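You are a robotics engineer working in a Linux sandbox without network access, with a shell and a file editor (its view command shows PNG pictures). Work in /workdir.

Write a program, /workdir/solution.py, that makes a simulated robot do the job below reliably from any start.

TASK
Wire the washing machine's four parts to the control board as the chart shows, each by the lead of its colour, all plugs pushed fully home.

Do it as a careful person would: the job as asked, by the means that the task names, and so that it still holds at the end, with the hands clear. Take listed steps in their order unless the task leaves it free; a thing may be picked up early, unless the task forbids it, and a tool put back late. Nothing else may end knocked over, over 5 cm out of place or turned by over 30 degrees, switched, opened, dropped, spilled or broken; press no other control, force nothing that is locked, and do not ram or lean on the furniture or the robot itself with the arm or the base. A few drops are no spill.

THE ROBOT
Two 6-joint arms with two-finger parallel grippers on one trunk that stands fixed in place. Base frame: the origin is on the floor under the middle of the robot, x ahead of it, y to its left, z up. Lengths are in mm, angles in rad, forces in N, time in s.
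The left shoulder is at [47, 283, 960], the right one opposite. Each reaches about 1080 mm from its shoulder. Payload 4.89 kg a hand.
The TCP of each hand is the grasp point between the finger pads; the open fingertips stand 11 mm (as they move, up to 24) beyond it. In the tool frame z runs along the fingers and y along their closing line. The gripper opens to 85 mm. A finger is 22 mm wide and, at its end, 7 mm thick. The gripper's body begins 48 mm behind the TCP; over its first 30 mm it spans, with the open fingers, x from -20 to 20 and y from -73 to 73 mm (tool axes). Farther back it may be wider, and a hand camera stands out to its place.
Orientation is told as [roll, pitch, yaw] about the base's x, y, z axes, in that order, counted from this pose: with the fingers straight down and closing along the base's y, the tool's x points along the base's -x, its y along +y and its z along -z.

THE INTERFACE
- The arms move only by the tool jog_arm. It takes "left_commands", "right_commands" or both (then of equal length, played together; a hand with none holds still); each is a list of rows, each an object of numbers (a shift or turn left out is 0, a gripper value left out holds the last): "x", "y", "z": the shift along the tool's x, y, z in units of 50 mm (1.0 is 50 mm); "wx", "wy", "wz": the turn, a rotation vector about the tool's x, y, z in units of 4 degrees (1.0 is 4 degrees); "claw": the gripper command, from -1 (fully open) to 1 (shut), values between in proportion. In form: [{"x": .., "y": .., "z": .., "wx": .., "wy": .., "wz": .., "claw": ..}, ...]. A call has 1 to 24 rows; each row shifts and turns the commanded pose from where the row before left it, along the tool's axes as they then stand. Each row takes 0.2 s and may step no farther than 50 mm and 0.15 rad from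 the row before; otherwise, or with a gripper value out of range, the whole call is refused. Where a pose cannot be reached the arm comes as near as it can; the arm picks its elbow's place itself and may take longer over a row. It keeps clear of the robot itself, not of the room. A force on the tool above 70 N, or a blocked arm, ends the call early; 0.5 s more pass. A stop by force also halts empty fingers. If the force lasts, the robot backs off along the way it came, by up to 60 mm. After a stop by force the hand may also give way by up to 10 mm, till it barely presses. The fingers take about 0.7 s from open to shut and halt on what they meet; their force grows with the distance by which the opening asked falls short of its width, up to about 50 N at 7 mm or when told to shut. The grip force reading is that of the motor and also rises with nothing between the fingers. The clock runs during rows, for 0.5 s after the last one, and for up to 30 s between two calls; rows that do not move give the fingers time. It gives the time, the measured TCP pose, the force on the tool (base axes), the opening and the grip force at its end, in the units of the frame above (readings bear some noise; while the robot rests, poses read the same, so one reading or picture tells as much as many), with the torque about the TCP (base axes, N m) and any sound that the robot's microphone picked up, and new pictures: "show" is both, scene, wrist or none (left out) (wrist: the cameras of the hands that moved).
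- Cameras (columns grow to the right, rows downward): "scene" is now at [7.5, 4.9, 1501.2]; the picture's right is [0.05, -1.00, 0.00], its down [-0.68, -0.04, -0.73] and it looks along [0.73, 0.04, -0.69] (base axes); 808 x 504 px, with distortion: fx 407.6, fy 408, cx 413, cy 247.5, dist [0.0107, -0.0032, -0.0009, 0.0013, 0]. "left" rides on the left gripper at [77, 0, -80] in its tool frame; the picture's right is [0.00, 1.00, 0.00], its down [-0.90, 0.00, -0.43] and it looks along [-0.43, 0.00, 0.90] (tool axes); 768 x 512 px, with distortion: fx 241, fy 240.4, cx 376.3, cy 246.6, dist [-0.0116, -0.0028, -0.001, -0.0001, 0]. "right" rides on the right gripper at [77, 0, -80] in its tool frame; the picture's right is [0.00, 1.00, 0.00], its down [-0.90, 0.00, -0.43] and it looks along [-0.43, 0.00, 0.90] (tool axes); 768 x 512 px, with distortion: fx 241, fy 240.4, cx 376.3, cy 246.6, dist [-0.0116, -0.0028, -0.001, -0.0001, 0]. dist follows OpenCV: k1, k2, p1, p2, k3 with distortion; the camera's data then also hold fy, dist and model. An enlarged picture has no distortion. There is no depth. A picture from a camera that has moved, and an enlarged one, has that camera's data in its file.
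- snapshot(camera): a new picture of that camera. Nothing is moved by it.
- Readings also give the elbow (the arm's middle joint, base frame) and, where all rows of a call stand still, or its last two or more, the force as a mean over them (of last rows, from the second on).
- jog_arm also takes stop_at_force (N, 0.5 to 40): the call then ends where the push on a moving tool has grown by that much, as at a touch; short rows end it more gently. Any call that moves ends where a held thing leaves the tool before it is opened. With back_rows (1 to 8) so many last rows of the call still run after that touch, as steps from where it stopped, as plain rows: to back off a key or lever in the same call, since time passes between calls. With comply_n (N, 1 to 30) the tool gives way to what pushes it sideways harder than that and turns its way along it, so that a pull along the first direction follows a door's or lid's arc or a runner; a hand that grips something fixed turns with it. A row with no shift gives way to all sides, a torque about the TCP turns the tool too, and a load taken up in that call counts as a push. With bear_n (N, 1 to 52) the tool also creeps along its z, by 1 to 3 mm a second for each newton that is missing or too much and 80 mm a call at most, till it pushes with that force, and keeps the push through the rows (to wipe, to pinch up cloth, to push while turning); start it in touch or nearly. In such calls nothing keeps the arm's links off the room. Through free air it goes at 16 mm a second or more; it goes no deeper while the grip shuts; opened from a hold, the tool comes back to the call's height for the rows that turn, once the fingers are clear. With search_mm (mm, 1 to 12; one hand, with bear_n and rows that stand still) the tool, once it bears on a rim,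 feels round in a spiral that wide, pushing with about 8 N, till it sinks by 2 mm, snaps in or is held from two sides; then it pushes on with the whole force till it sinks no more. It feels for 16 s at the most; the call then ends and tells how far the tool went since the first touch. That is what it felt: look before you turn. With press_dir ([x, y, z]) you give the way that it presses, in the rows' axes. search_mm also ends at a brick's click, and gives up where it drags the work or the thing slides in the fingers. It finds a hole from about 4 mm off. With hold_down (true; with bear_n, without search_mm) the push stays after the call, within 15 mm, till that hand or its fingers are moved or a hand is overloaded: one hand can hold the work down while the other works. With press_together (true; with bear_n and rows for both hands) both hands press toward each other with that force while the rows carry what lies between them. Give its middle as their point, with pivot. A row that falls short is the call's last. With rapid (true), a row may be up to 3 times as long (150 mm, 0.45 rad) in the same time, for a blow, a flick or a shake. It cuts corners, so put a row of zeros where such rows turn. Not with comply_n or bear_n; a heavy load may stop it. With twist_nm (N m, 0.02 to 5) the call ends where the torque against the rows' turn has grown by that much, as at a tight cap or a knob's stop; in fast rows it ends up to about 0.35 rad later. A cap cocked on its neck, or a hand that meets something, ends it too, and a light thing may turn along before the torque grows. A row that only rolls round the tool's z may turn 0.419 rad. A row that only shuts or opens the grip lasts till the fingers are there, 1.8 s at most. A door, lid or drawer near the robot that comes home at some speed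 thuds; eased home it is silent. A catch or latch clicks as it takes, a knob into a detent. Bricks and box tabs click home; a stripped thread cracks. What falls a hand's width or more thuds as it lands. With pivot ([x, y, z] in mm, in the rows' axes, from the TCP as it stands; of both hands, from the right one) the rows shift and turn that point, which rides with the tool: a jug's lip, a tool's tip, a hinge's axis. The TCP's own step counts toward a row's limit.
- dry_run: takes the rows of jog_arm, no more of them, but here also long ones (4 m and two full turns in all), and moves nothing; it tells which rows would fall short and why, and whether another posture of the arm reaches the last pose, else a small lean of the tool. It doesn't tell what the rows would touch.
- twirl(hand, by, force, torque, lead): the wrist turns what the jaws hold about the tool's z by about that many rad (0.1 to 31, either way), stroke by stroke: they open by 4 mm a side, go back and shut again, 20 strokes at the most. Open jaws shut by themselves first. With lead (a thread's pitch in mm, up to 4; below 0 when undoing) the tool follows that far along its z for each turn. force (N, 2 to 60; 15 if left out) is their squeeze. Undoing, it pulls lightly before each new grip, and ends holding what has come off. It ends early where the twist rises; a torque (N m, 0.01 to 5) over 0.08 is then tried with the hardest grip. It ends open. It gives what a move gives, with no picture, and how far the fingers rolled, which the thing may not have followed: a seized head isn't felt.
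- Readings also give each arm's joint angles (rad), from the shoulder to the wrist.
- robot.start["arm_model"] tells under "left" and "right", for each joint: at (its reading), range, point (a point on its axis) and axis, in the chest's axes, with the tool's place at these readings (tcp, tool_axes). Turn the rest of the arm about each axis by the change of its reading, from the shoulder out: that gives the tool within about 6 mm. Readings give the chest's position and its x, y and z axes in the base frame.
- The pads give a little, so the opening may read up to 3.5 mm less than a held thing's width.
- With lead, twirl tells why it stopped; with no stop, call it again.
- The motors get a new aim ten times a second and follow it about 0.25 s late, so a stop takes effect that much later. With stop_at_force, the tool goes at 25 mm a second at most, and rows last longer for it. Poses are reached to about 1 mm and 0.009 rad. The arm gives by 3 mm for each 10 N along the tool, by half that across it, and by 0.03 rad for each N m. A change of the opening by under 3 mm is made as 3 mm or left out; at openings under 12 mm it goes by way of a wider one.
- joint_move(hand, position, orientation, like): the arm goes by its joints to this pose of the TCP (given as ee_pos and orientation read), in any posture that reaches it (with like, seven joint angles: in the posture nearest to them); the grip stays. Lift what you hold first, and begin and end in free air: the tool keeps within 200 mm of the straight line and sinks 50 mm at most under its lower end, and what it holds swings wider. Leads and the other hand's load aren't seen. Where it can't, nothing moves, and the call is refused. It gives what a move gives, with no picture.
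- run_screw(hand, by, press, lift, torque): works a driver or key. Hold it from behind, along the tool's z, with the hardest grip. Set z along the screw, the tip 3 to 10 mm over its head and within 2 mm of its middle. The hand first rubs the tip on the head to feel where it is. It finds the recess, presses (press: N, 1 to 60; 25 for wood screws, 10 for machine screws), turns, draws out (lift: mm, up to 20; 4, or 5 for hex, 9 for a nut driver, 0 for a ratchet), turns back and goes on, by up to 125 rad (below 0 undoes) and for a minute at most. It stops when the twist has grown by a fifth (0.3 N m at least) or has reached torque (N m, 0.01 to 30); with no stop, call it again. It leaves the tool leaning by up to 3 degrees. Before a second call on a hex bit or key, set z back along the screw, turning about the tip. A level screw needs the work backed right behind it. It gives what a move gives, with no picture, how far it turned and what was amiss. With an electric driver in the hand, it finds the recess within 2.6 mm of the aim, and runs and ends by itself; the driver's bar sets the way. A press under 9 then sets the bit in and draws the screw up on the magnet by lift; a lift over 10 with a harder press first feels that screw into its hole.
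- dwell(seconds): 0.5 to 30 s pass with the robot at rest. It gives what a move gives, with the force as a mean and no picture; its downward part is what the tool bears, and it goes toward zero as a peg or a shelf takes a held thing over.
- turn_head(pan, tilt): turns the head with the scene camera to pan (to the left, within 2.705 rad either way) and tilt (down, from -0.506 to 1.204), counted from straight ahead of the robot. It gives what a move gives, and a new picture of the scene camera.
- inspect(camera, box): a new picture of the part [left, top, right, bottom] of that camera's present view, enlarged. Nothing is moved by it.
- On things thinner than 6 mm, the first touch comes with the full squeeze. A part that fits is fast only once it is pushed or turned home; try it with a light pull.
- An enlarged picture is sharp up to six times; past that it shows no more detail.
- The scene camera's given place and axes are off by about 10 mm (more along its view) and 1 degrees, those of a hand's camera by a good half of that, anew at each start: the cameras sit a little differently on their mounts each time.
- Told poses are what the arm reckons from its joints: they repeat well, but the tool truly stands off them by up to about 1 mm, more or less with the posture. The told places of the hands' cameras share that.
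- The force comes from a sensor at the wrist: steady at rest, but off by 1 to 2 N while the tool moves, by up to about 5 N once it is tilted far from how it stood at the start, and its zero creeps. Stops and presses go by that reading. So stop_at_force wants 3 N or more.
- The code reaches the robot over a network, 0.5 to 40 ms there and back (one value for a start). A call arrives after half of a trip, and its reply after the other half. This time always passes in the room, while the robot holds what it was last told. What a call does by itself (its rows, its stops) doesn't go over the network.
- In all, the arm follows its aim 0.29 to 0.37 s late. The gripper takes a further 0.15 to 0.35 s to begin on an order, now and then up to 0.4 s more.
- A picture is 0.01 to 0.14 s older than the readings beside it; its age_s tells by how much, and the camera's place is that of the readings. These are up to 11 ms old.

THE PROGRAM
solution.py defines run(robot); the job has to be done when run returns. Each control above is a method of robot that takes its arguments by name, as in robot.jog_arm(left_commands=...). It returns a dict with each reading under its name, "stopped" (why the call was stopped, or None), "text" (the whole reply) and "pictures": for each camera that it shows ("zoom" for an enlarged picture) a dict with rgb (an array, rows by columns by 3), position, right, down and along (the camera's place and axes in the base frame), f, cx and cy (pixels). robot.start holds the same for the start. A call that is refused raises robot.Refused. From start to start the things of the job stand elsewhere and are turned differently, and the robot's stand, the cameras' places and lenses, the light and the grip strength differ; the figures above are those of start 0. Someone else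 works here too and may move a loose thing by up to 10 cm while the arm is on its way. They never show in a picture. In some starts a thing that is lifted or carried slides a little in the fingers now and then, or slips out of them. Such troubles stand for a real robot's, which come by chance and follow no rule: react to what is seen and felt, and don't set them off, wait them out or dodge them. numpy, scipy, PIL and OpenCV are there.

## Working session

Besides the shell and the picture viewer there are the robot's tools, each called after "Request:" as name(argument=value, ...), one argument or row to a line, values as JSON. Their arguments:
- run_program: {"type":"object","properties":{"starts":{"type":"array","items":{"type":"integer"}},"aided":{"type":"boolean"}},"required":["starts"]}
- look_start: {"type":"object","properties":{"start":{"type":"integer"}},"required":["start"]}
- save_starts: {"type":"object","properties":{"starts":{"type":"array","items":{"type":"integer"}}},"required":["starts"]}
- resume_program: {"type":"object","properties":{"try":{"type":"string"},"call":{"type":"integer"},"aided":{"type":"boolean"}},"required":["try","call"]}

Start 0 reads:
clock: 0.0
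left_ee_pos: [592.5, 233.2, 1022.7]
left_orientation: [-0.002, 0.0, -0.002]
left_wrist_force: [0.0, 0.0, 0.0]
left_torque: [0.0, 0.0, 0.0]
left_opening: 85.3
left_finger_force: 0.1
left_joint angles: [0.098, 0.173, 0.0, 1.693, 1.866, 1.569, 0.096]
left_elbow: [132.0, 405.8, 1378.9]
right_ee_pos: [517.3, -215.5, 1096.4]
right_orientation: [0.0, 0.0, -0.002]
right_wrist_force: [0.0, 0.0, 0.0]
right_torque: [0.0, 0.0, 0.0]
right_opening: 85.3
right_finger_force: 0.0
right_joint angles: [0.15, -0.016, 0.0, 1.705, 1.691, 1.571, 0.15]
right_elbow: [52.0, -414.0, 1385.0]
chest position: [-0.0, 0.1, 960.1]
chest axes: [[1.0, -0.0004, 0.0], [0.0004, 1.0, 0.0], [0.0, 0.0, 1.0]]
head pan, tilt: [0.052, 0.756]
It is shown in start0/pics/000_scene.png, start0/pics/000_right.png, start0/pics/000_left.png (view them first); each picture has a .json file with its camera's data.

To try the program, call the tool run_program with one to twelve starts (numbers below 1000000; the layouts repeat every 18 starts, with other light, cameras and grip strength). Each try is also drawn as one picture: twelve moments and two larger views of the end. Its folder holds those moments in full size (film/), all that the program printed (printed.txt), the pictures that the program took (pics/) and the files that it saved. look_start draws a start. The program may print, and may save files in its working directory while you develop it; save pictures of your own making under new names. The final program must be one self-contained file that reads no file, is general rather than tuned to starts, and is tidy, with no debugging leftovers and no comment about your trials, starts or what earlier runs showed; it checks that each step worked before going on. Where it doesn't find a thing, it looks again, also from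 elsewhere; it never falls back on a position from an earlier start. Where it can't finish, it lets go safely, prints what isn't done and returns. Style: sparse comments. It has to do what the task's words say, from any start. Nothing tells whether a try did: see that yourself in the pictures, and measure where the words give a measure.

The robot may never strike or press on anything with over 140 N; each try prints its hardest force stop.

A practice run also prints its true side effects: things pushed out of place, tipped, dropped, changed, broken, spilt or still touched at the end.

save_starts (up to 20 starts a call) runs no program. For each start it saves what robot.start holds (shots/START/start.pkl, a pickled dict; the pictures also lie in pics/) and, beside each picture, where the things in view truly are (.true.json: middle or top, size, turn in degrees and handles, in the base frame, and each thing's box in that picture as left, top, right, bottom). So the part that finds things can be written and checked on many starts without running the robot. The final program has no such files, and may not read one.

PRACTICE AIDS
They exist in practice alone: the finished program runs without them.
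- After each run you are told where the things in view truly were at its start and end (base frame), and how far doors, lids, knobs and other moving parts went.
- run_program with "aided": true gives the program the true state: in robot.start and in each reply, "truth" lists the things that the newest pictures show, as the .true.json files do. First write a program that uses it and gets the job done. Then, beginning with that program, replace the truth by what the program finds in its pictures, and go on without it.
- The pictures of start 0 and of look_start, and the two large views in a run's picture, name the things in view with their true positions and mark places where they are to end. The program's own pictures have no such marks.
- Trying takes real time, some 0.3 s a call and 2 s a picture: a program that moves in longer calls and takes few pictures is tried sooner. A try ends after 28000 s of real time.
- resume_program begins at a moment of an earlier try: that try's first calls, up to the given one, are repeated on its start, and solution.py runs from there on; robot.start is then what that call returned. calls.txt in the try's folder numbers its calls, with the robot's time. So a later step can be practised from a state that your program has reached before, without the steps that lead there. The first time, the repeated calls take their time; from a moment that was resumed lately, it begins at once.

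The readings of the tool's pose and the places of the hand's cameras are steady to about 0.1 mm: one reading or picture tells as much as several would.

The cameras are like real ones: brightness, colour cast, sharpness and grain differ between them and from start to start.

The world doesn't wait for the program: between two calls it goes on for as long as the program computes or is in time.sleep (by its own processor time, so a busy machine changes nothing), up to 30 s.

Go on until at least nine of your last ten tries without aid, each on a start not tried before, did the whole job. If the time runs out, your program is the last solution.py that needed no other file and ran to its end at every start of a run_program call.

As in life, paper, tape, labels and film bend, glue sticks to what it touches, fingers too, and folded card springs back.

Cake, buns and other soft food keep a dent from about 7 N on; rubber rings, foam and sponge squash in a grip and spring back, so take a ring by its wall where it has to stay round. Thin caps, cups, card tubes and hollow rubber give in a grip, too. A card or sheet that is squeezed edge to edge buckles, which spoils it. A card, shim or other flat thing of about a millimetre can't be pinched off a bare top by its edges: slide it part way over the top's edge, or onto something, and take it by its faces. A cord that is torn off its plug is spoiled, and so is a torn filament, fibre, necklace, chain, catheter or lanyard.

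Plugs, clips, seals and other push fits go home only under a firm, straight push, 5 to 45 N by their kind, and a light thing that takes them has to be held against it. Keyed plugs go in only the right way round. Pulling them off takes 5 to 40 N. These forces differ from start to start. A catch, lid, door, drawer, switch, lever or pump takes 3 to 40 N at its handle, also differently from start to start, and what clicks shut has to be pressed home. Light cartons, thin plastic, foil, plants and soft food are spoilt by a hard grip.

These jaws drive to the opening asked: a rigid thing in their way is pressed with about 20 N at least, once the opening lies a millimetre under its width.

```bash
cd /workdir; ls -laR . | head -50; nproc; free -g; python3 -c "import numpy, scipy, cv2, PIL; print(numpy.__version__, scipy.__version__, cv2.__version__)"; for f in start0/pics/*.json; do echo $f; cat $f; echo; done
```

```text
.:
total 16
drwxr-xr-x  4 agent agent 4096 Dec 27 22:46 .
drwxr-xr-x 22 root  root  4096 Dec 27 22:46 ..
drwxr-xr-x  2 agent agent 4096 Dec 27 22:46 pics
drwxr-xr-x  3 agent agent 4096 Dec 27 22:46 start0

./pics:
total 8
drwxr-xr-x 2 agent agent 4096 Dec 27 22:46 .
drwxr-xr-x 4 agent agent 4096 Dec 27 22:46 ..

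./start0:
total 12
drwxr-xr-x 3 agent agent 4096 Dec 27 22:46 .
drwxr-xr-x 4 agent agent 4096 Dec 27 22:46 ..
drwxr-xr-x 2 agent agent 4096 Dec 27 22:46 pics

./start0/pics:
total 1668
drwxr-xr-x 2 agent agent   4096 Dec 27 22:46 .
drwxr-xr-x 3 agent agent   4096 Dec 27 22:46 ..
-rw-r--r-- 1 agent agent    273 Jan  1  1970 000_left.json
-rw-r--r-- 1 agent agent 584553 Jan  1  1970 000_left.png
-rw-r--r-- 1 agent agent    271 Jan  1  1970 000_right.json
-rw-r--r-- 1 agent agent 460352 Jan  1  1970 000_right.png
-rw-r--r-- 1 agent agent    271 Jan  1  1970 000_scene.json
-rw-r--r-- 1 agent agent 638160 Jan  1  1970 000_scene.png
2
               total        used        free      shared  buff/cache   available
Mem:               3           0           3           0           0           3
Swap:              0           0           0
2.3.5 1.16.1 4.12.0
start0/pics/000_left.json
{"position": [514.7, 233.6, 1102.8], "right": [0.0002, 1.0, -0.001], "down": [0.9025, 0.0003, 0.4308], "along": [0.4308, -0.0011, -0.9025], "f": 241.0, "cx": 376.3, "cy": 246.6, "fy": 240.4, "dist": [-0.0116, -0.0028, -0.001, -0.0001, 0], "model": "radial", "age_s": 0.108}
start0/pics/000_right.json
{"position": [440.0, -215.4, 1176.5], "right": [0.0001, 1.0, 0.0008], "down": [0.9024, -0.0005, 0.431], "along": [0.431, 0.0007, -0.9024], "f": 241.0, "cx": 376.3, "cy": 246.6, "fy": 240.4, "dist": [-0.0116, -0.0028, -0.001, -0.0001, 0], "model": "radial", "age_s": 0.11}
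start0/pics/000_scene.json
{"position": [7.5, 4.9, 1501.2], "right": [0.0519, -0.9987, 0.0], "down": [-0.6848, -0.0356, -0.7279], "along": [0.7269, 0.0378, -0.6857], "f": 407.6, "cx": 413.0, "cy": 247.5, "fy": 408.0, "dist": [0.0107, -0.0032, -0.0009, 0.0013, 0], "model": "radial", "age_s": 0.102}
```

View /workdir/start0/pics/000_scene.png

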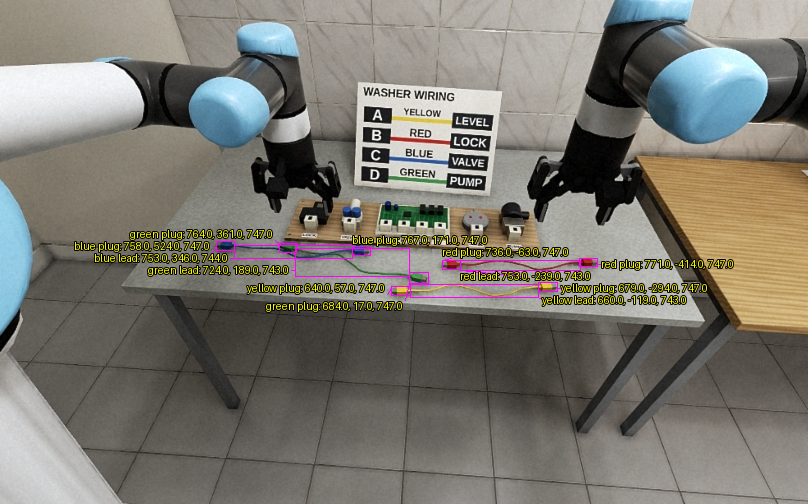

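View /workdir/start0/pics/000_right.png

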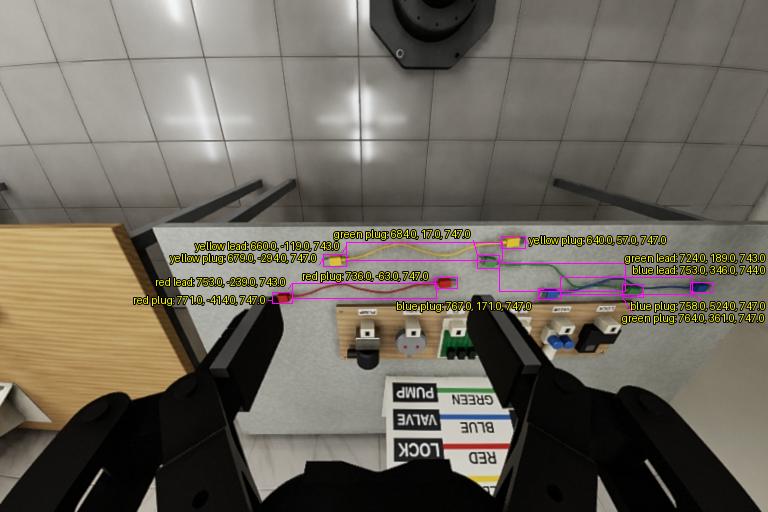

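View /workdir/start0/pics/000_left.png

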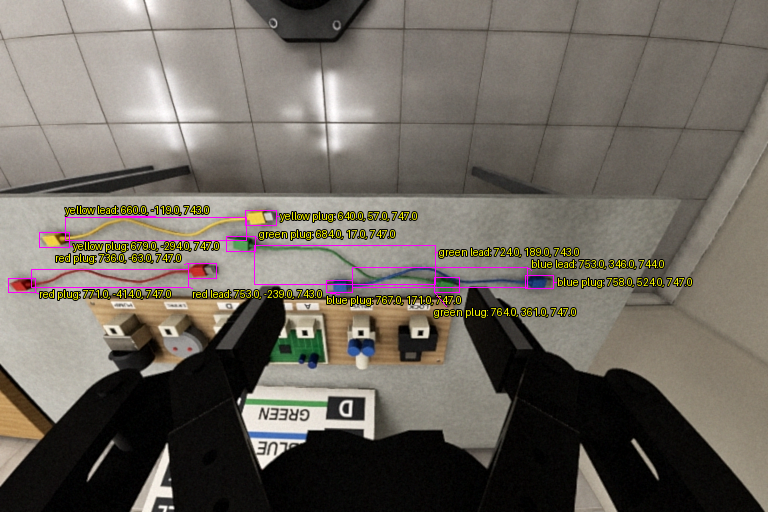

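Request:
save_starts(
  starts=[0,1,2,3,4,5,6,7,8,9,10,11,12,13,14,15,16,17],
)

```text
shots/0: start.pkl, pics/000_scene.true.json, pics/000_right.true.json, pics/000_left.true.json
shots/1: start.pkl, pics/000_scene.true.json, pics/000_right.true.json, pics/000_left.true.json
shots/2: start.pkl, pics/000_scene.true.json, pics/000_right.true.json, pics/000_left.true.json
shots/3: start.pkl, pics/000_scene.true.json, pics/000_right.true.json, pics/000_left.true.json
shots/4: start.pkl, pics/000_scene.true.json, pics/000_right.true.json, pics/000_left.true.json
shots/5: start.pkl, pics/000_scene.true.json, pics/000_right.true.json, pics/000_left.true.json
shots/6: start.pkl, pics/000_scene.true.json, pics/000_right.true.json, pics/000_left.true.json
shots/7: start.pkl, pics/000_scene.true.json, pics/000_right.true.json, pics/000_left.true.json
shots/8: start.pkl, pics/000_scene.true.json, pics/000_right.true.json, pics/000_left.true.json
shots/9: start.pkl, pics/000_scene.true.json, pics/000_right.true.json, pics/000_left.true.json
shots/10: start.pkl, pics/000_scene.true.json, pics/000_right.true.json, pics/000_left.true.json
shots/11: start.pkl, pics/000_scene.true.json, pics/000_right.true.json, pics/000_left.true.json
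shots/12: start.pkl, pics/000_scene.true.json, pics/000_right.true.json, pics/000_left.true.json
shots/13: start.pkl, pics/000_scene.true.json, pics/000_right.true.json, pics/000_left.true.json
shots/14: start.pkl, pics/000_scene.true.json, pics/000_right.true.json, pics/000_left.true.json
shots/15: start.pkl, pics/000_scene.true.json, pics/000_right.true.json, pics/000_left.true.json
shots/16: start.pkl, pics/000_scene.true.json, pics/000_right.true.json, pics/000_left.true.json
shots/17: start.pkl, pics/000_scene.true.json, pics/000_right.true.json, pics/000_left.true.json
```

```bash
cd /workdir; ls shots/0 shots/0/pics; cat shots/0/pics/000_scene.true.json; echo; python3 -c "
import pickle
d=pickle.load(open('shots/0/start.pkl','rb'))
for k,v in d.items():
    if k=='pictures':
        for c,p in v.items(): print(c,{a:(b.shape if a=='rgb' else b) for a,b in p.items()})
    else: print(k,':',v)
"
```

```text
shots/0:
pics
start.pkl

shots/0/pics:
000_left.json
000_left.png
000_left.true.json
000_right.json
000_right.png
000_right.true.json
000_scene.json
000_scene.png
000_scene.true.json
{"time_s": 0.0, "things": [{"name": "red lead", "centre": [753.0, -239.0, 743.0], "corners": [[769.0, -394.0, 747.0], [769.0, -394.0, 747.0], [738.0, -83.0, 747.0], [738.0, -83.0, 747.0]], "top_z": 748.0, "box": [460, 260, 580, 270]}, {"name": "red plug", "centre": [736.0, -63.0, 747.0], "size": [18.0, 15.0, 45.0], "yaw": 6.0, "tilt": 90, "foot_top_z": [740.0, 755.0], "box": [442, 260, 460, 269]}, {"name": "red plug", "centre": [771.0, -414.0, 747.0], "size": [18.0, 15.0, 45.0], "yaw": -174.0, "tilt": 90, "foot_top_z": [740.0, 755.0], "box": [579, 258, 597, 266]}, {"name": "blue lead", "centre": [753.0, 346.0, 744.0], "corners": [[766.0, 192.0, 747.0], [766.0, 192.0, 747.0], [759.0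, 503.0, 747.0], [759.0, 503.0, 747.0]], "top_z": 748.0, "box": [234, 245, 352, 258]}, {"name": "blue plug", "centre": [758.0, 524.0, 747.0], "size": [18.0, 15.0, 45.0], "yaw": 1.0, "tilt": 90, "foot_top_z": [740.0, 755.0], "box": [216, 241, 234, 250]}, {"name": "blue plug", "centre": [767.0, 171.0, 747.0], "size": [18.0, 15.0, 45.0], "yaw": -179.0, "tilt": 90, "foot_top_z": [740.0, 755.0], "box": [352, 246, 370, 255]}, {"name": "yellow lead", "centre": [660.0, -119.0, 743.0], "corners": [[677.0, -274.0, 747.0], [677.0, -274.0, 747.0], [642.0, 36.0, 747.0], [642.0, 36.0, 747.0]], "top_z": 748.0, "box": [410, 284, 538, 297]}, {"name": "yellow plug", "centre": [640.0, 57.0, 747.0], "size": [18.0, 15.0, 45.0], "yaw": 6.0, "tilt": 90, "foot_top_z": [740.0, 755.0], "box": [391, 286, 410, 295]}, {"name": "yellow plug", "centre": [679.0, -294.0, 747.0], "size": [18.0, 15.0, 45.0], "yaw": -174.0, "tilt": 90, "foot_top_z": [740.0, 755.0], "box": [538, 282, 557, 291]}, {"name": "green lead", "centre": [724.0, 189.0, 743.0], "corners": [[689.0, 37.0, 747.0], [760.0, 341.0, 747.0], [760.0, 341.0, 747.0], [689.0, 37.0, 747.0]], "top_z": 748.0, "box": [295, 248, 409, 276]}, {"name": "green plug", "centre": [764.0, 361.0, 747.0], "size": [18.0, 15.0, 45.0], "yaw": -13.0, "tilt": 90, "foot_top_z": [740.0, 755.0], "box": [279, 243, 296, 252]}, {"name": "green plug", "centre": [684.0, 17.0, 747.0], "size": [18.0, 15.0, 45.0], "yaw": 167.0, "tilt": 90, "foot_top_z": [740.0, 755.0], "box": [409, 272, 428, 283]}]}
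stopped : None
text : clock: 0.0
left_ee_pos: [592.5, 233.2, 1022.7]
left_orientation: [-0.002, 0.0, -0.002]
left_wrist_force: [0.0, 0.0, 0.0]
left_torque: [0.0, 0.0, 0.0]
left_opening: 85.3
left_finger_force: 0.1
left_joint angles: [0.098, 0.173, 0.0, 1.693, 1.866, 1.569, 0.096]
left_elbow: [132.0, 405.8, 1378.9]
right_ee_pos: [517.3, -215.5, 1096.4]
right_orientation: [0.0, 0.0, -0.002]
right_wrist_force: [0.0, 0.0, 0.0]
right_torque: [0.0, 0.0, 0.0]
right_opening: 85.3
right_finger_force: 0.0
right_joint angles: [0.15, -0.016, 0.0, 1.705, 1.691, 1.571, 0.15]
right_elbow: [52.0, -414.0, 1385.0]
chest position: [-0.0, 0.1, 960.1]
chest axes: [[1.0, -0.0004, 0.0], [0.0004, 1.0, 0.0], [0.0, 0.0, 1.0]]
head pan, tilt: [0.052, 0.756]
clock : 0.0
left_ee_pos : [592.5, 233.2, 1022.7]
left_orientation : [-0.002, 0.0, -0.002]
left_wrist_force : [0.0, 0.0, 0.0]
left_torque : [0.0, 0.0, 0.0]
left_opening : 85.3
left_finger_force : 0.1
left_joint angles : [0.098, 0.173, 0.0, 1.693, 1.866, 1.569, 0.096]
left_elbow : [132.0, 405.8, 1378.9]
right_ee_pos : [517.3, -215.5, 1096.4]
right_orientation : [0.0, 0.0, -0.002]
right_wrist_force : [0.0, 0.0, 0.0]
right_torque : [0.0, 0.0, 0.0]
right_opening : 85.3
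right_finger_force : 0.0
right_joint angles : [0.15, -0.016, 0.0, 1.705, 1.691, 1.571, 0.15]
right_elbow : [52.0, -414.0, 1385.0]
chest position : [-0.0, 0.1, 960.1]
chest axes : [[1.0, -0.0004, 0.0], [0.0004, 1.0, 0.0], [0.0, 0.0, 1.0]]
head pan, tilt : [0.052, 0.756]
scene {'position': array([   7.5,    4.9, 1501.2]), 'right': array([ 0.0519, -0.9987,  0.    ]), 'down': array([-0.6848, -0.0356, -0.7279]), 'along': array([ 0.7269,  0.0378, -0.6857]), 'f': 407.6, 'cx': 413.0, 'cy': 247.5, 'fy': 408.0, 'dist': array([ 0.0107, -0.0032, -0.0009,  0.0013,  0.    ]), 'model': 'radial', 'age_s': 0.102, 'rgb': (504, 808, 3)}
right {'position': array([ 440. , -215.4, 1176.5]), 'right': array([1.e-04, 1.e+00, 8.e-04]), 'down': array([ 9.024e-01, -5.000e-04,  4.310e-01]), 'along': array([ 4.310e-01,  7.000e-04, -9.024e-01]), 'f': 241.0, 'cx': 376.3, 'cy': 246.6, 'fy': 240.4, 'dist': array([-0.0116, -0.0028, -0.001 , -0.0001,  0.    ]), 'model': 'radial', 'age_s': 0.11, 'rgb': (512, 768, 3)}
left {'position': array([ 514.7,  233.6, 1102.8]), 'right': array([ 2.e-04,  1.e+00, -1.e-03]), 'down': array([9.025e-01, 3.000e-04, 4.308e-01]), 'along': array([ 0.4308, -0.0011, -0.9025]), 'f': 241.0, 'cx': 376.3, 'cy': 246.6, 'fy': 240.4, 'dist': array([-0.0116, -0.0028, -0.001 , -0.0001,  0.    ]), 'model': 'radial', 'age_s': 0.108, 'rgb': (512, 768, 3)}
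arm_model : {'left': {'at': [0.09687, 0.17209, 0.0, 1.69384, 1.86628, 1.56975, 0.09599], 'range': [[-2.96706, 2.96706], [-1.65806, 1.95477], [0.0, 0.0], [0.03491, 2.86234], [-1.15192, 4.76475], [-2.96706, 2.96706], [-3.05433, 3.05433]], 'point': [[60.0, 420.0, 0.0], [46.6, 282.6, 0.0], [46.6, 282.6, 0.0], [131.7, 406.0, 418.7], [505.0, 369.7, 304.7], [492.8, 243.3, 304.7], [592.3, 233.5, 204.8]], 'axis': [[0.0, 0.0, -1.0], [0.0968, 0.9953, 0.0], [0.0, 0.0, 0.0], [0.0968, 0.9953, 0.0], [-0.0968, -0.9953, 0.0], [0.9953, -0.0968, 0.0005], [-0.0004, 0.0011, 1.0]], 'slides': [False, False, False, False, False, False, False], 'tcp': [592.4, 233.3, 62.7], 'tool_axes': [[-1.0, 0.0009, -0.0004], [0.0009, 1.0, -0.0011], [0.0004, -0.0011, -1.0]]}, 'right': {'at': [0.14992, -0.01553, 0.0, 1.70554, 1.69053, 1.57027, 0.15062], 'range': [[-2.96706, 2.96706], [-1.65806, 1.95477], [0.0, 0.0], [0.03491, 2.86234], [-1.15192, 4.76475], [-2.96706, 2.96706], [-3.05433, 3.05433]], 'point': [[60.0, -420.0, 0.0], [39.4, -283.5, 0.0], [39.4, -283.5, 0.0], [52.4, -414.1, 424.9], [437.3, -356.0, 378.4], [418.3, -230.4, 378.4], [517.2, -215.4, 278.4]], 'axis': [[0.0, 0.0, 1.0], [-0.1493, 0.9888, 0.0], [0.0, 0.0, 0.0], [-0.1493, 0.9888, 0.0], [0.1493, -0.9888, 0.0], [-0.9888, -0.1493, -0.0006], [0.0005, 0.0006, -1.0]], 'slides': [False, False, False, False, False, False, False], 'tcp': [517.3, -215.3, 136.4], 'tool_axes': [[-1.0, 0.0007, -0.0005], [0.0007, 1.0, 0.0006], [0.0005, 0.0006, -1.0]]}}
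```

```bash
cd /workdir; mkdir -p v; python3 -c "
import cv2,numpy as np
for k in range(3):
    ims=[cv2.imread(f'shots/{i}/pics/000_scene.png') for i in range(6*k,6*k+6)]
    print([i.shape for i in ims])
    ims=[cv2.resize(i,(808,504)) for i in ims]
    cv2.imwrite(f'v/sc{k}.png',np.vstack([np.hstack(ims[0:2]),np.hstack(ims[2:4]),np.hstack(ims[4:6])]))
"
```

```text
[(504, 808, 3), (504, 808, 3), (504, 808, 3), (504, 808, 3), (504, 808, 3), (504, 808, 3)]
[(504, 808, 3), (504, 808, 3), (504, 808, 3), (504, 808, 3), (504, 808, 3), (504, 808, 3)]
[(504, 808, 3), (504, 808, 3), (504, 808, 3), (504, 808, 3), (504, 808, 3), (504, 808, 3)]
```

View /workdir/v/sc0.png

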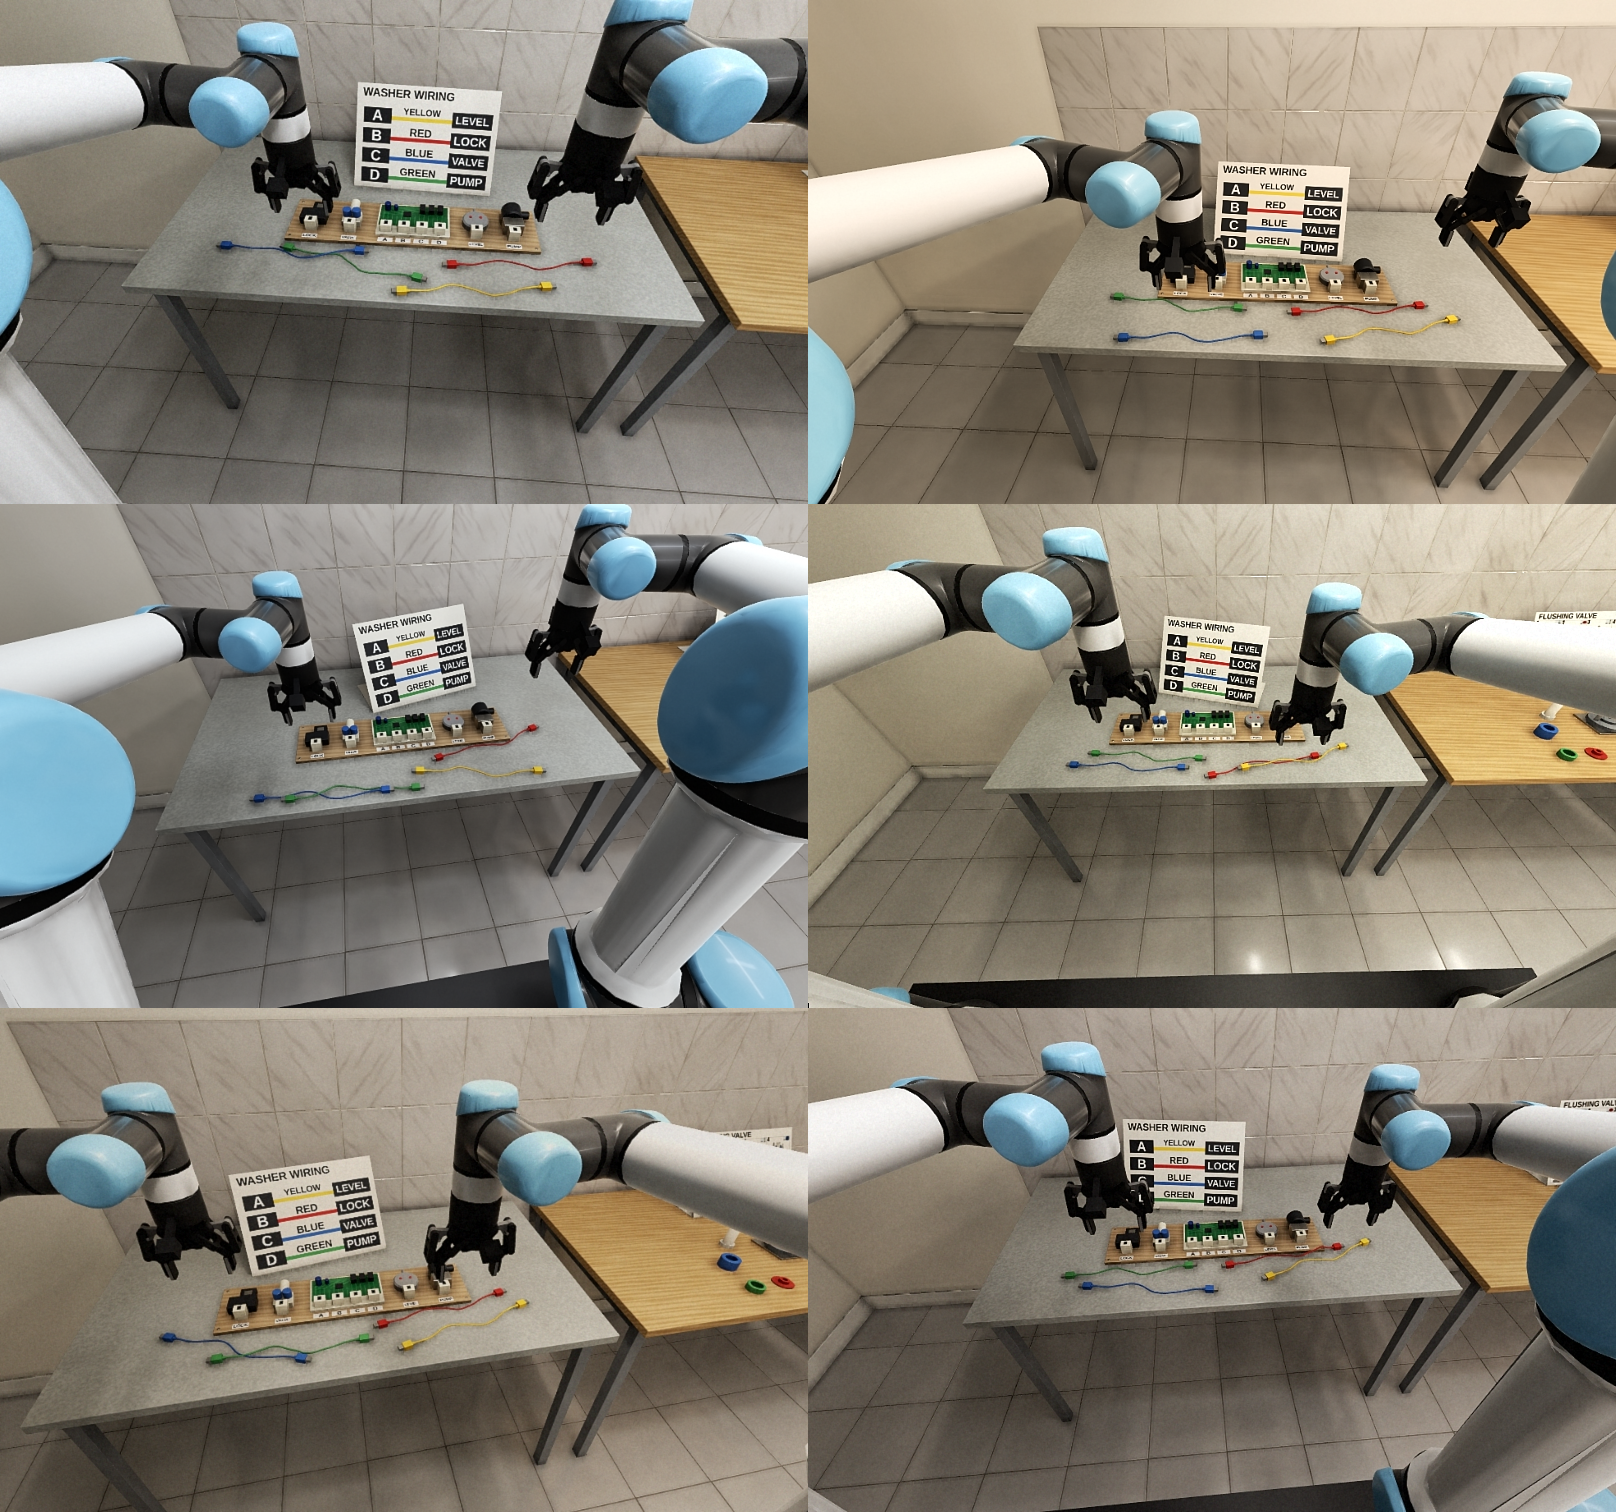

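View /workdir/v/sc1.png

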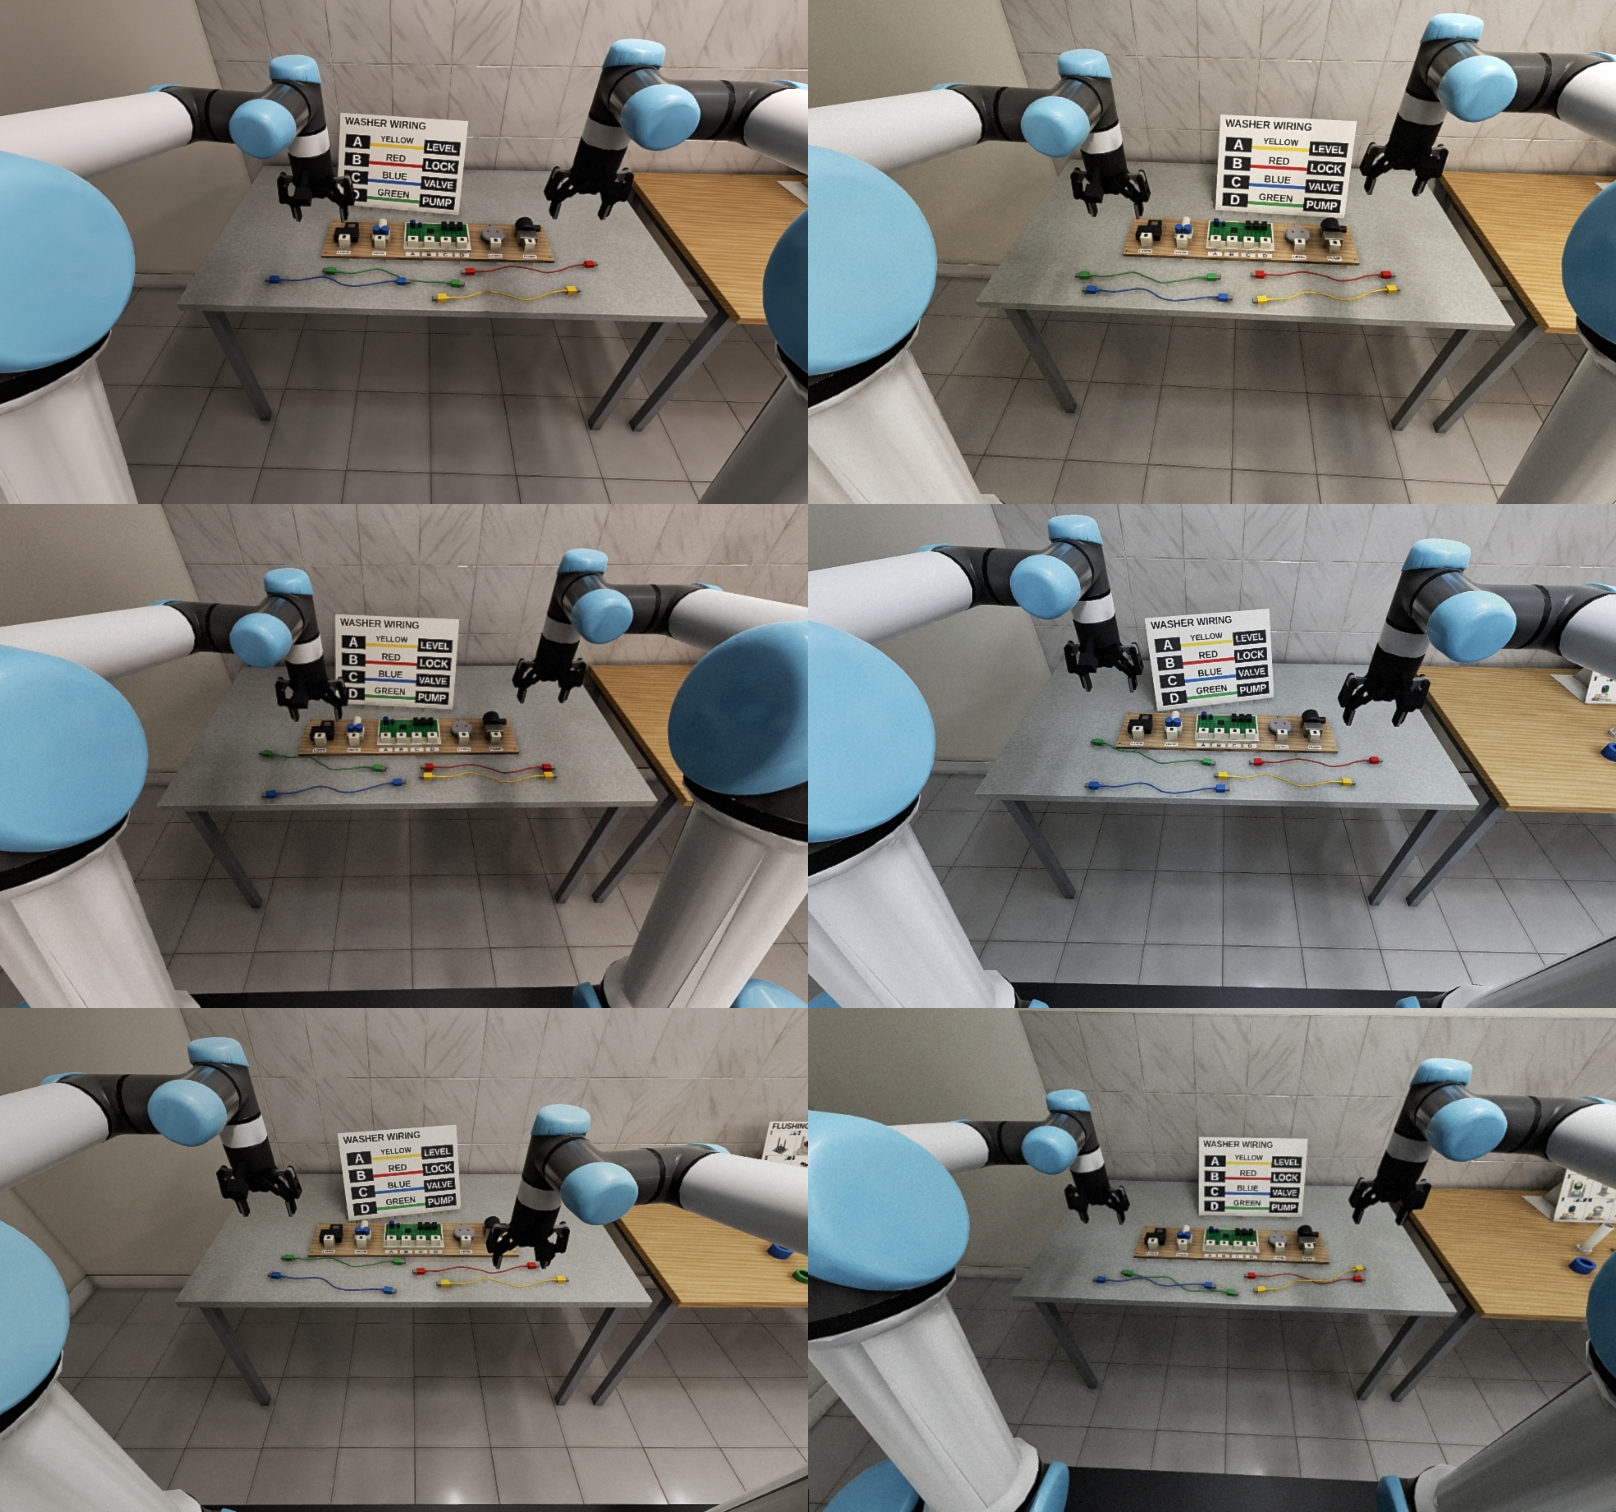

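View /workdir/v/sc2.png

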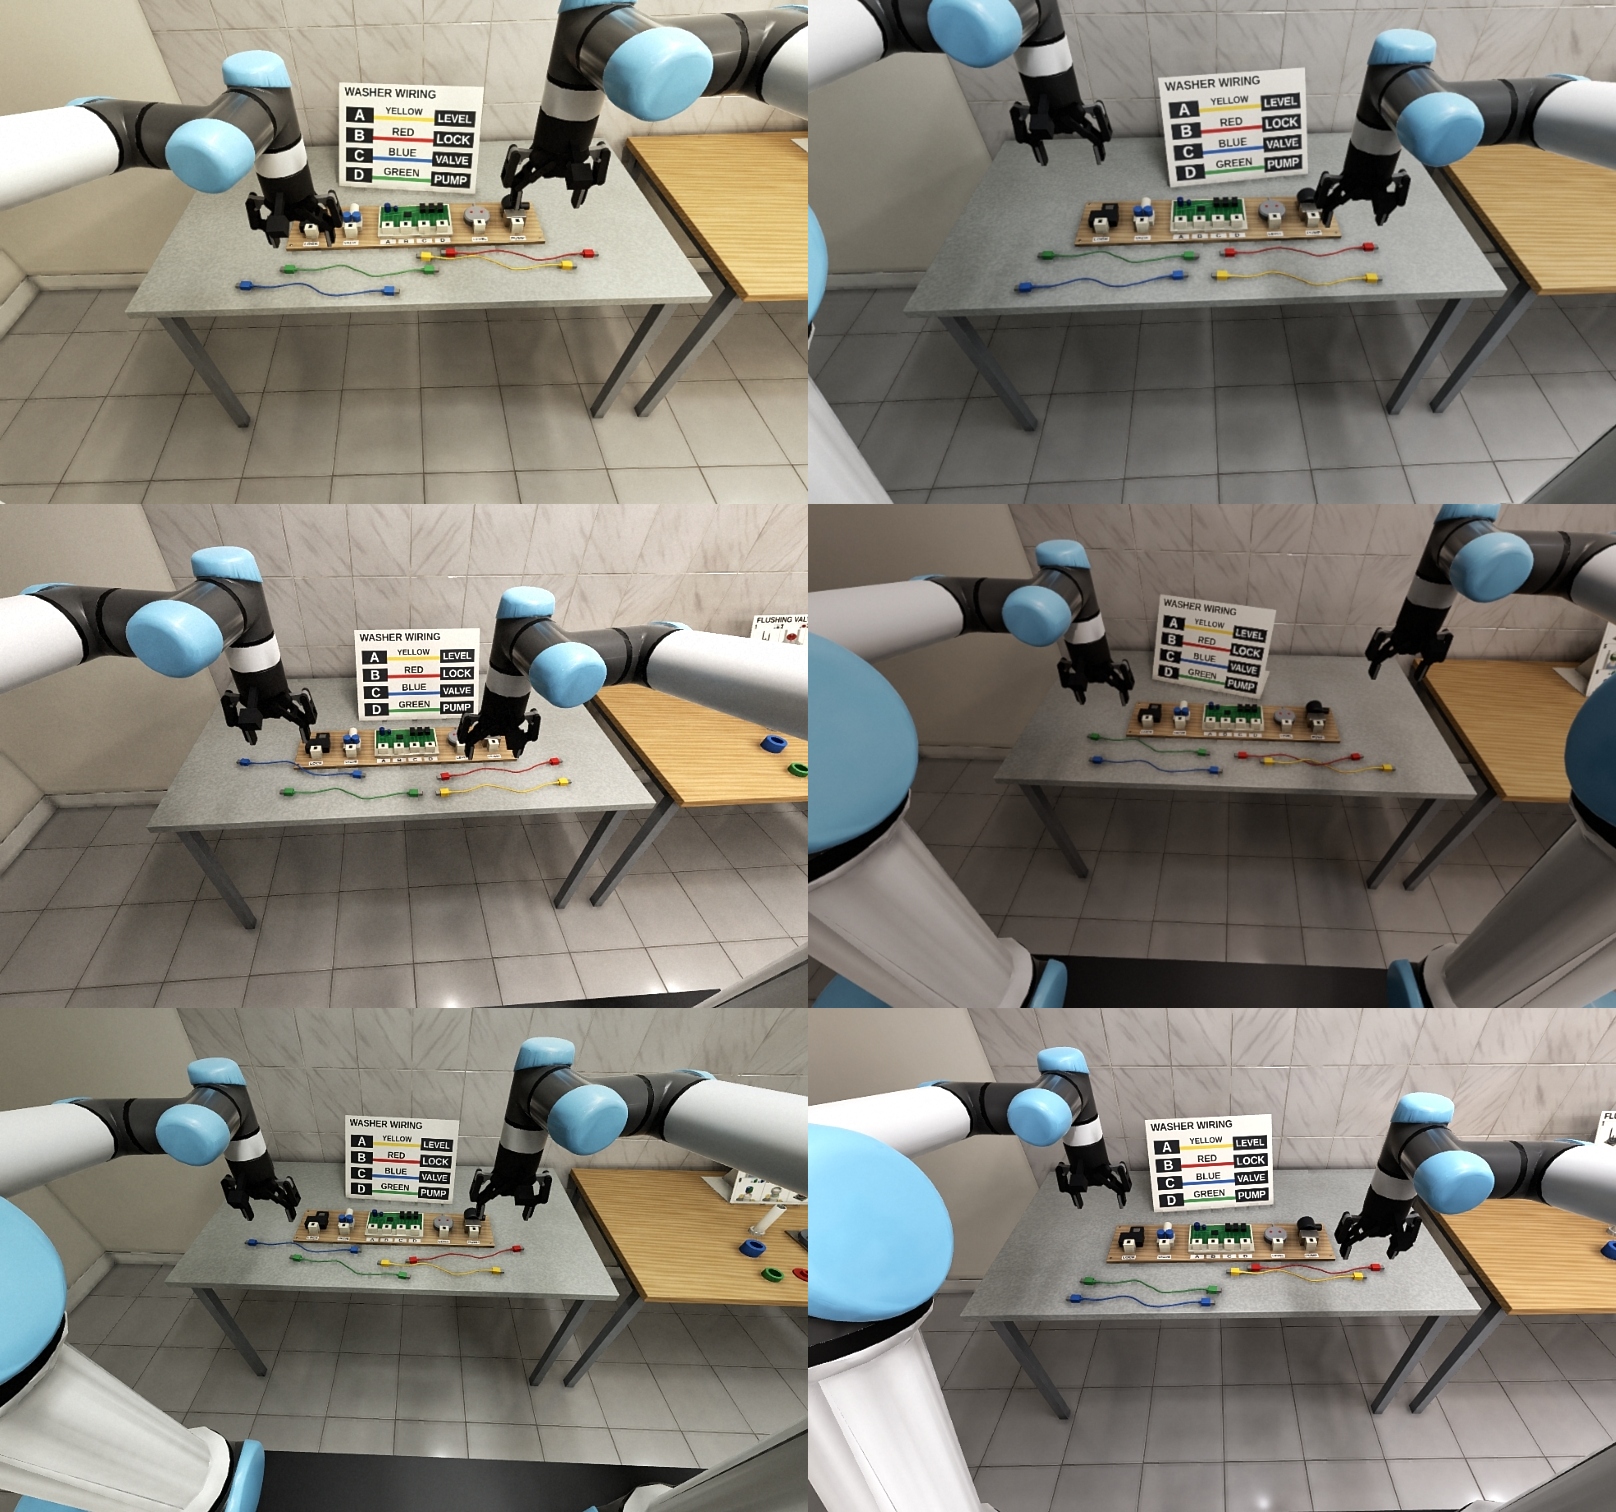

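```bash
cd /workdir; python3 -c "
import json,pickle
for i in range(18):
    t={}
    for c in ['scene','left','right']:
        for th in json.load(open(f'shots/{i}/pics/000_{c}.true.json'))['things']:
            if 'plug' in th['name'] or 'lead' not in th['name']: t[(th['name'],tuple(th['centre']))]=th
    d=pickle.load(open(f'shots/{i}/start.pkl','rb'))
    print(i,d['left_ee_pos'],d['right_ee_pos'],d['chest position'],d['pictures']['scene']['position'],d['pictures']['scene']['f'],d['pictures']['left']['f'],d['pictures']['right']['f'])
    print('   ',' | '.join(f\"{k[0][:-5]} {[int(x) for x in k[1]]} {v.get('yaw')} {v.get('tilt')}\" for k,v in sorted(t.items())))
"
cat > solution.py <<'E'
import numpy as np
def run(robot):
    print(robot.start.get('truth'))
    r=robot.inspect(camera='scene',box=[280,190,415,275])
    print(r['text'], {k:v for k,v in r['pictures']['zoom'].items() if k!='rgb'}, r['pictures']['zoom']['rgb'].shape)
    r=robot.inspect(camera='scene',box=[360,190,495,275])
    r=robot.inspect(camera='scene',box=[420,190,555,275])
    r=robot.inspect(camera='scene',box=[340,70,520,200])
    r=robot.inspect(camera='left',box=[170,190,298,275])
    r=robot.inspect(camera='left',box=[320,270,448,355])
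    print(r['text'], {k:v for k,v in r['pictures']['zoom'].items() if k!='rgb'}, r['pictures']['zoom']['rgb'].shape)
E
```

```text
0 [592.5, 233.2, 1022.7] [517.3, -215.5, 1096.4] [-0.0, 0.1, 960.1] [   7.5    4.9 1501.2] 407.6 241.0 241.0
    blue [758, 524, 747] 1.0 90 | blue [767, 171, 747] -179.0 90 | green [684, 17, 747] 167.0 90 | green [764, 361, 747] -13.0 90 | red [736, -63, 747] 6.0 90 | red [771, -414, 747] -174.0 90 | yellow [640, 57, 747] 6.0 90 | yellow [679, -294, 747] -174.0 90
1 [551.6, 98.1, 1055.9] [669.3, -447.1, 1084.8] [0.2, 0.0, 960.0] [  15.     3.  1516.6] 390.1 241.0 241.0
    blue [692, 293, 747] 4.0 90 | blue [715, -59, 747] -176.0 90 | green [811, -6, 747] 175.0 90 | green [843, 345, 747] -5.0 90 | red [804, -160, 747] 7.0 90 | red [844, -510, 747] -173.0 90 | yellow [705, -234, 747] 14.0 90 | yellow [793, -576, 747] -166.0 90
2 [652.8, 123.4, 1018.7] [626.5, -419.8, 1104.1] [0.1, 0.1, 959.7] [   5.8  -14.7 1500. ] 352.6 241.0 241.0
    blue [647, -33, 747] 176.0 90 | blue [669, 320, 747] -4.0 90 | green [643, -118, 747] 178.0 90 | green [655, 235, 747] -2.0 90 | red [750, -202, 747] 15.0 90 | red [839, -543, 747] -165.0 90 | yellow [651, -484, 747] 171.0 90 | yellow [705, -135, 747] -9.0 90
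3 [526.2, 193.1, 1106.9] [532.8, -174.4, 1033.3] [-0.0, 0.1, 959.9] [ 8.700e+00 -5.000e-01  1.503e+03] 317.7 241.0 241.0
    blue [728, 119, 747] 177.0 90 | blue [748, 471, 747] -3.0 90 | green [768, 65, 747] 175.0 90 | green [800, 416, 747] -5.0 90 | red [692, 27, 747] 13.0 90 | red [771, -317, 747] -167.0 90 | yellow [723, -78, 747] 15.0 90 | yellow [813, -420, 747] -165.0 90
4 [617.4, 226.5, 1081.9] [516.7, -217.4, 1093.1] [-0.1, 0.2, 959.9] [  11.5  -19.4 1512.7] 406.1 241.0 241.0
    blue [677, 108, 747] 159.0 90 | blue [805, 437, 747] -21.0 90 | green [712, -45, 747] 180.0 90 | green [712, 308, 748] -1.0 88 | red [753, -92, 747] 10.0 90 | red [816, -439, 747] -170.0 90 | yellow [670, -142, 747] 15.0 90 | yellow [760, -484, 747] -165.0 90
5 [542.3, 141.5, 1082.3] [583.5, -334.1, 1028.9] [0.2, -0.1, 960.0] [   6.9   -8.1 1500.5] 355.8 241.0 241.0
    blue [665, -33, 747] 173.0 90 | blue [708, 317, 747] -7.0 90 | green [754, 375, 747] 2.0 90 | green [767, 23, 747] -178.0 90 | red [757, -94, 747] 8.0 90 | red [808, -444, 748] -172.0 90 | yellow [699, -206, 747] 20.0 90 | yellow [821, -537, 747] -160.0 90
6 [652.5, 197.8, 1038.0] [634.7, -313.7, 1070.3] [0.0, -0.0, 959.9] [   9.4    1.8 1504.3] 388.3 241.0 241.0
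    blue [747, 390, 747] 1.0 90 | blue [752, 37, 747] -179.0 90 | green [748, -110, 747] 174.0 90 | green [786, 241, 747] -6.0 90 | red [795, -148, 747] 7.0 90 | red [837, -498, 747] -173.0 90 | yellow [695, -66, 747] 6.0 90 | yellow [733, -417, 747] -174.0 90
7 [626.0, 253.8, 1036.1] [667.0, -302.6, 1084.9] [-0.1, 0.2, 960.0] [   8.     1.9 1501.9] 383.0 241.0 241.0
    blue [651, 28, 747] 179.0 90 | blue [658, 381, 747] -1.0 90 | green [708, 415, 747] 2.0 90 | green [721, 63, 747] -178.0 90 | red [738, -63, 747] 3.0 90 | red [757, -416, 747] -177.0 90 | yellow [648, -66, 747] 9.0 90 | yellow [704, -415, 747] -171.0 90
8 [639.2, 197.7, 1017.7] [673.2, -312.6, 1038.1] [0.2, -0.1, 960.1] [ 8.0000e+00 -6.0000e-01  1.5017e+03] 361.7 241.0 241.0
    blue [639, 372, 747] 7.0 90 | blue [679, 21, 747] -173.0 90 | green [735, 79, 747] 169.0 90 | green [801, 426, 747] -11.0 90 | red [732, -419, 747] 179.0 90 | red [739, -66, 747] -1.0 90 | yellow [698, -413, 747] 180.0 90 | yellow [700, -60, 747] 0.0 90
9 [636.2, 243.3, 1075.6] [543.3, -281.3, 1074.4] [0.2, -0.1, 960.0] [7.1000e+00 7.0000e-01 1.5003e+03] 359.4 241.0 241.0
    blue [640, 3, 747] 180.0 90 | blue [641, 356, 747] 0.0 90 | green [740, 44, 747] 167.0 90 | green [817, 388, 747] -13.0 90 | red [745, -100, 747] 3.0 90 | red [763, -452, 747] -177.0 90 | yellow [673, -349, 747] 178.0 90 | yellow [688, 4, 747] -2.0 90
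10 [596.9, 288.2, 1099.2] [515.2, -220.9, 1030.6] [0.0, 0.2, 959.9] [   8.6    2.  1502.8] 356.1 241.0 241.0
    blue [696, 62, 747] 170.0 90 | blue [757, 409, 747] -10.0 90 | green [817, 37, 747] 177.0 90 | green [836, 390, 747] -3.0 90 | red [774, -29, 747] 4.0 90 | red [800, -381, 747] -176.0 90 | yellow [724, -100, 747] 3.0 90 | yellow [739, -452, 747] -177.0 90
11 [656.2, 324.6, 1010.2] [586.0, -330.0, 1085.7] [-0.1, 0.1, 959.8] [   7.6    3.9 1501.2] 311.7 241.0 241.0
    blue [673, 56, 748] 172.0 89 | blue [682, 409, 747] -1.0 90 | green [647, -16, 747] 170.0 90 | green [715, 329, 747] -11.0 90 | red [723, -78, 747] 1.0 90 | red [724, -427, 747] -178.0 90 | yellow [662, -105, 747] 9.0 90 | yellow [772, -445, 747] -166.0 90
12 [529.9, 183.6, 1023.3] [518.5, -213.3, 1101.7] [-0.1, 0.0, 960.0] [   6.9   -2.3 1499.9] 417.3 241.0 241.0
    blue [644, 52, 747] 175.0 90 | blue [673, 404, 747] -5.0 90 | green [709, -45, 747] 178.0 90 | green [724, 308, 747] -2.0 90 | red [749, -449, 747] 177.0 90 | red [766, -97, 747] -3.0 90 | yellow [710, -384, 747] 173.0 90 | yellow [756, -34, 747] -7.0 90
13 [632.8, 219.3, 1103.4] [556.7, -257.9, 1014.5] [-0.1, -0.0, 959.9] [   6.6   -2.6 1499.5] 428.1 241.0 241.0
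    blue [660, 417, 747] 3.0 90 | blue [681, 64, 747] -177.0 90 | green [745, 38, 747] 177.0 90 | green [762, 391, 747] -3.0 90 | red [751, -57, 747] 1.0 90 | red [755, -410, 747] -179.0 90 | yellow [652, -386, 747] 176.0 90 | yellow [676, -34, 747] -4.0 90
14 [528.0, 189.6, 1086.4] [519.7, -211.1, 1035.7] [0.1, -0.0, 960.1] [   8.5   -5.2 1502.9] 357.6 241.0 241.0
    blue [759, 87, 747] 168.0 90 | blue [831, 432, 747] -12.0 90 | green [677, -73, 747] 176.0 90 | green [702, 279, 747] -4.0 90 | red [736, -164, 747] 7.0 90 | red [781, -514, 747] -173.0 90 | yellow [675, -154, 747] 3.0 90 | yellow [695, -506, 747] -177.0 90
15 [598.9, 281.4, 1039.6] [627.1, -337.2, 1105.8] [-0.1, 0.0, 959.9] [   6.2    3.2 1498.8] 345.8 241.0 241.0
    blue [660, 40, 747] 176.0 90 | blue [685, 392, 747] -4.0 90 | green [730, 79, 747] 171.0 90 | green [784, 428, 747] -9.0 90 | red [723, -38, 747] 0.0 90 | red [732, -384, 748] -168.0 90 | yellow [690, -465, 747] 178.0 90 | yellow [701, -114, 747] -2.0 90
16 [557.7, 333.3, 1047.4] [534.9, -166.6, 1087.1] [0.1, 0.1, 960.1] [   5.9    2.4 1498.2] 324.6 241.0 241.0
    blue [760, 213, 747] 176.0 90 | blue [782, 565, 747] -4.0 90 | green [655, 48, 747] 170.0 90 | green [717, 395, 747] -10.0 90 | red [721, 23, 747] 11.0 90 | red [788, -324, 747] -169.0 90 | yellow [686, -241, 747] 177.0 90 | yellow [705, 111, 747] -4.0 90
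17 [689.0, 259.7, 1032.4] [547.4, -297.8, 1005.3] [-0.2, 0.1, 959.9] [   7.9   -1.6 1501.7] 363.0 241.0 241.0
    blue [638, 31, 747] 177.0 90 | blue [656, 384, 747] -3.0 90 | green [681, 14, 747] 174.0 90 | green [719, 364, 747] -6.0 90 | red [760, -459, 747] 179.0 90 | red [764, -106, 747] -1.0 90 | yellow [726, -398, 747] 176.0 90 | yellow [750, -46, 747] -4.0 90
```

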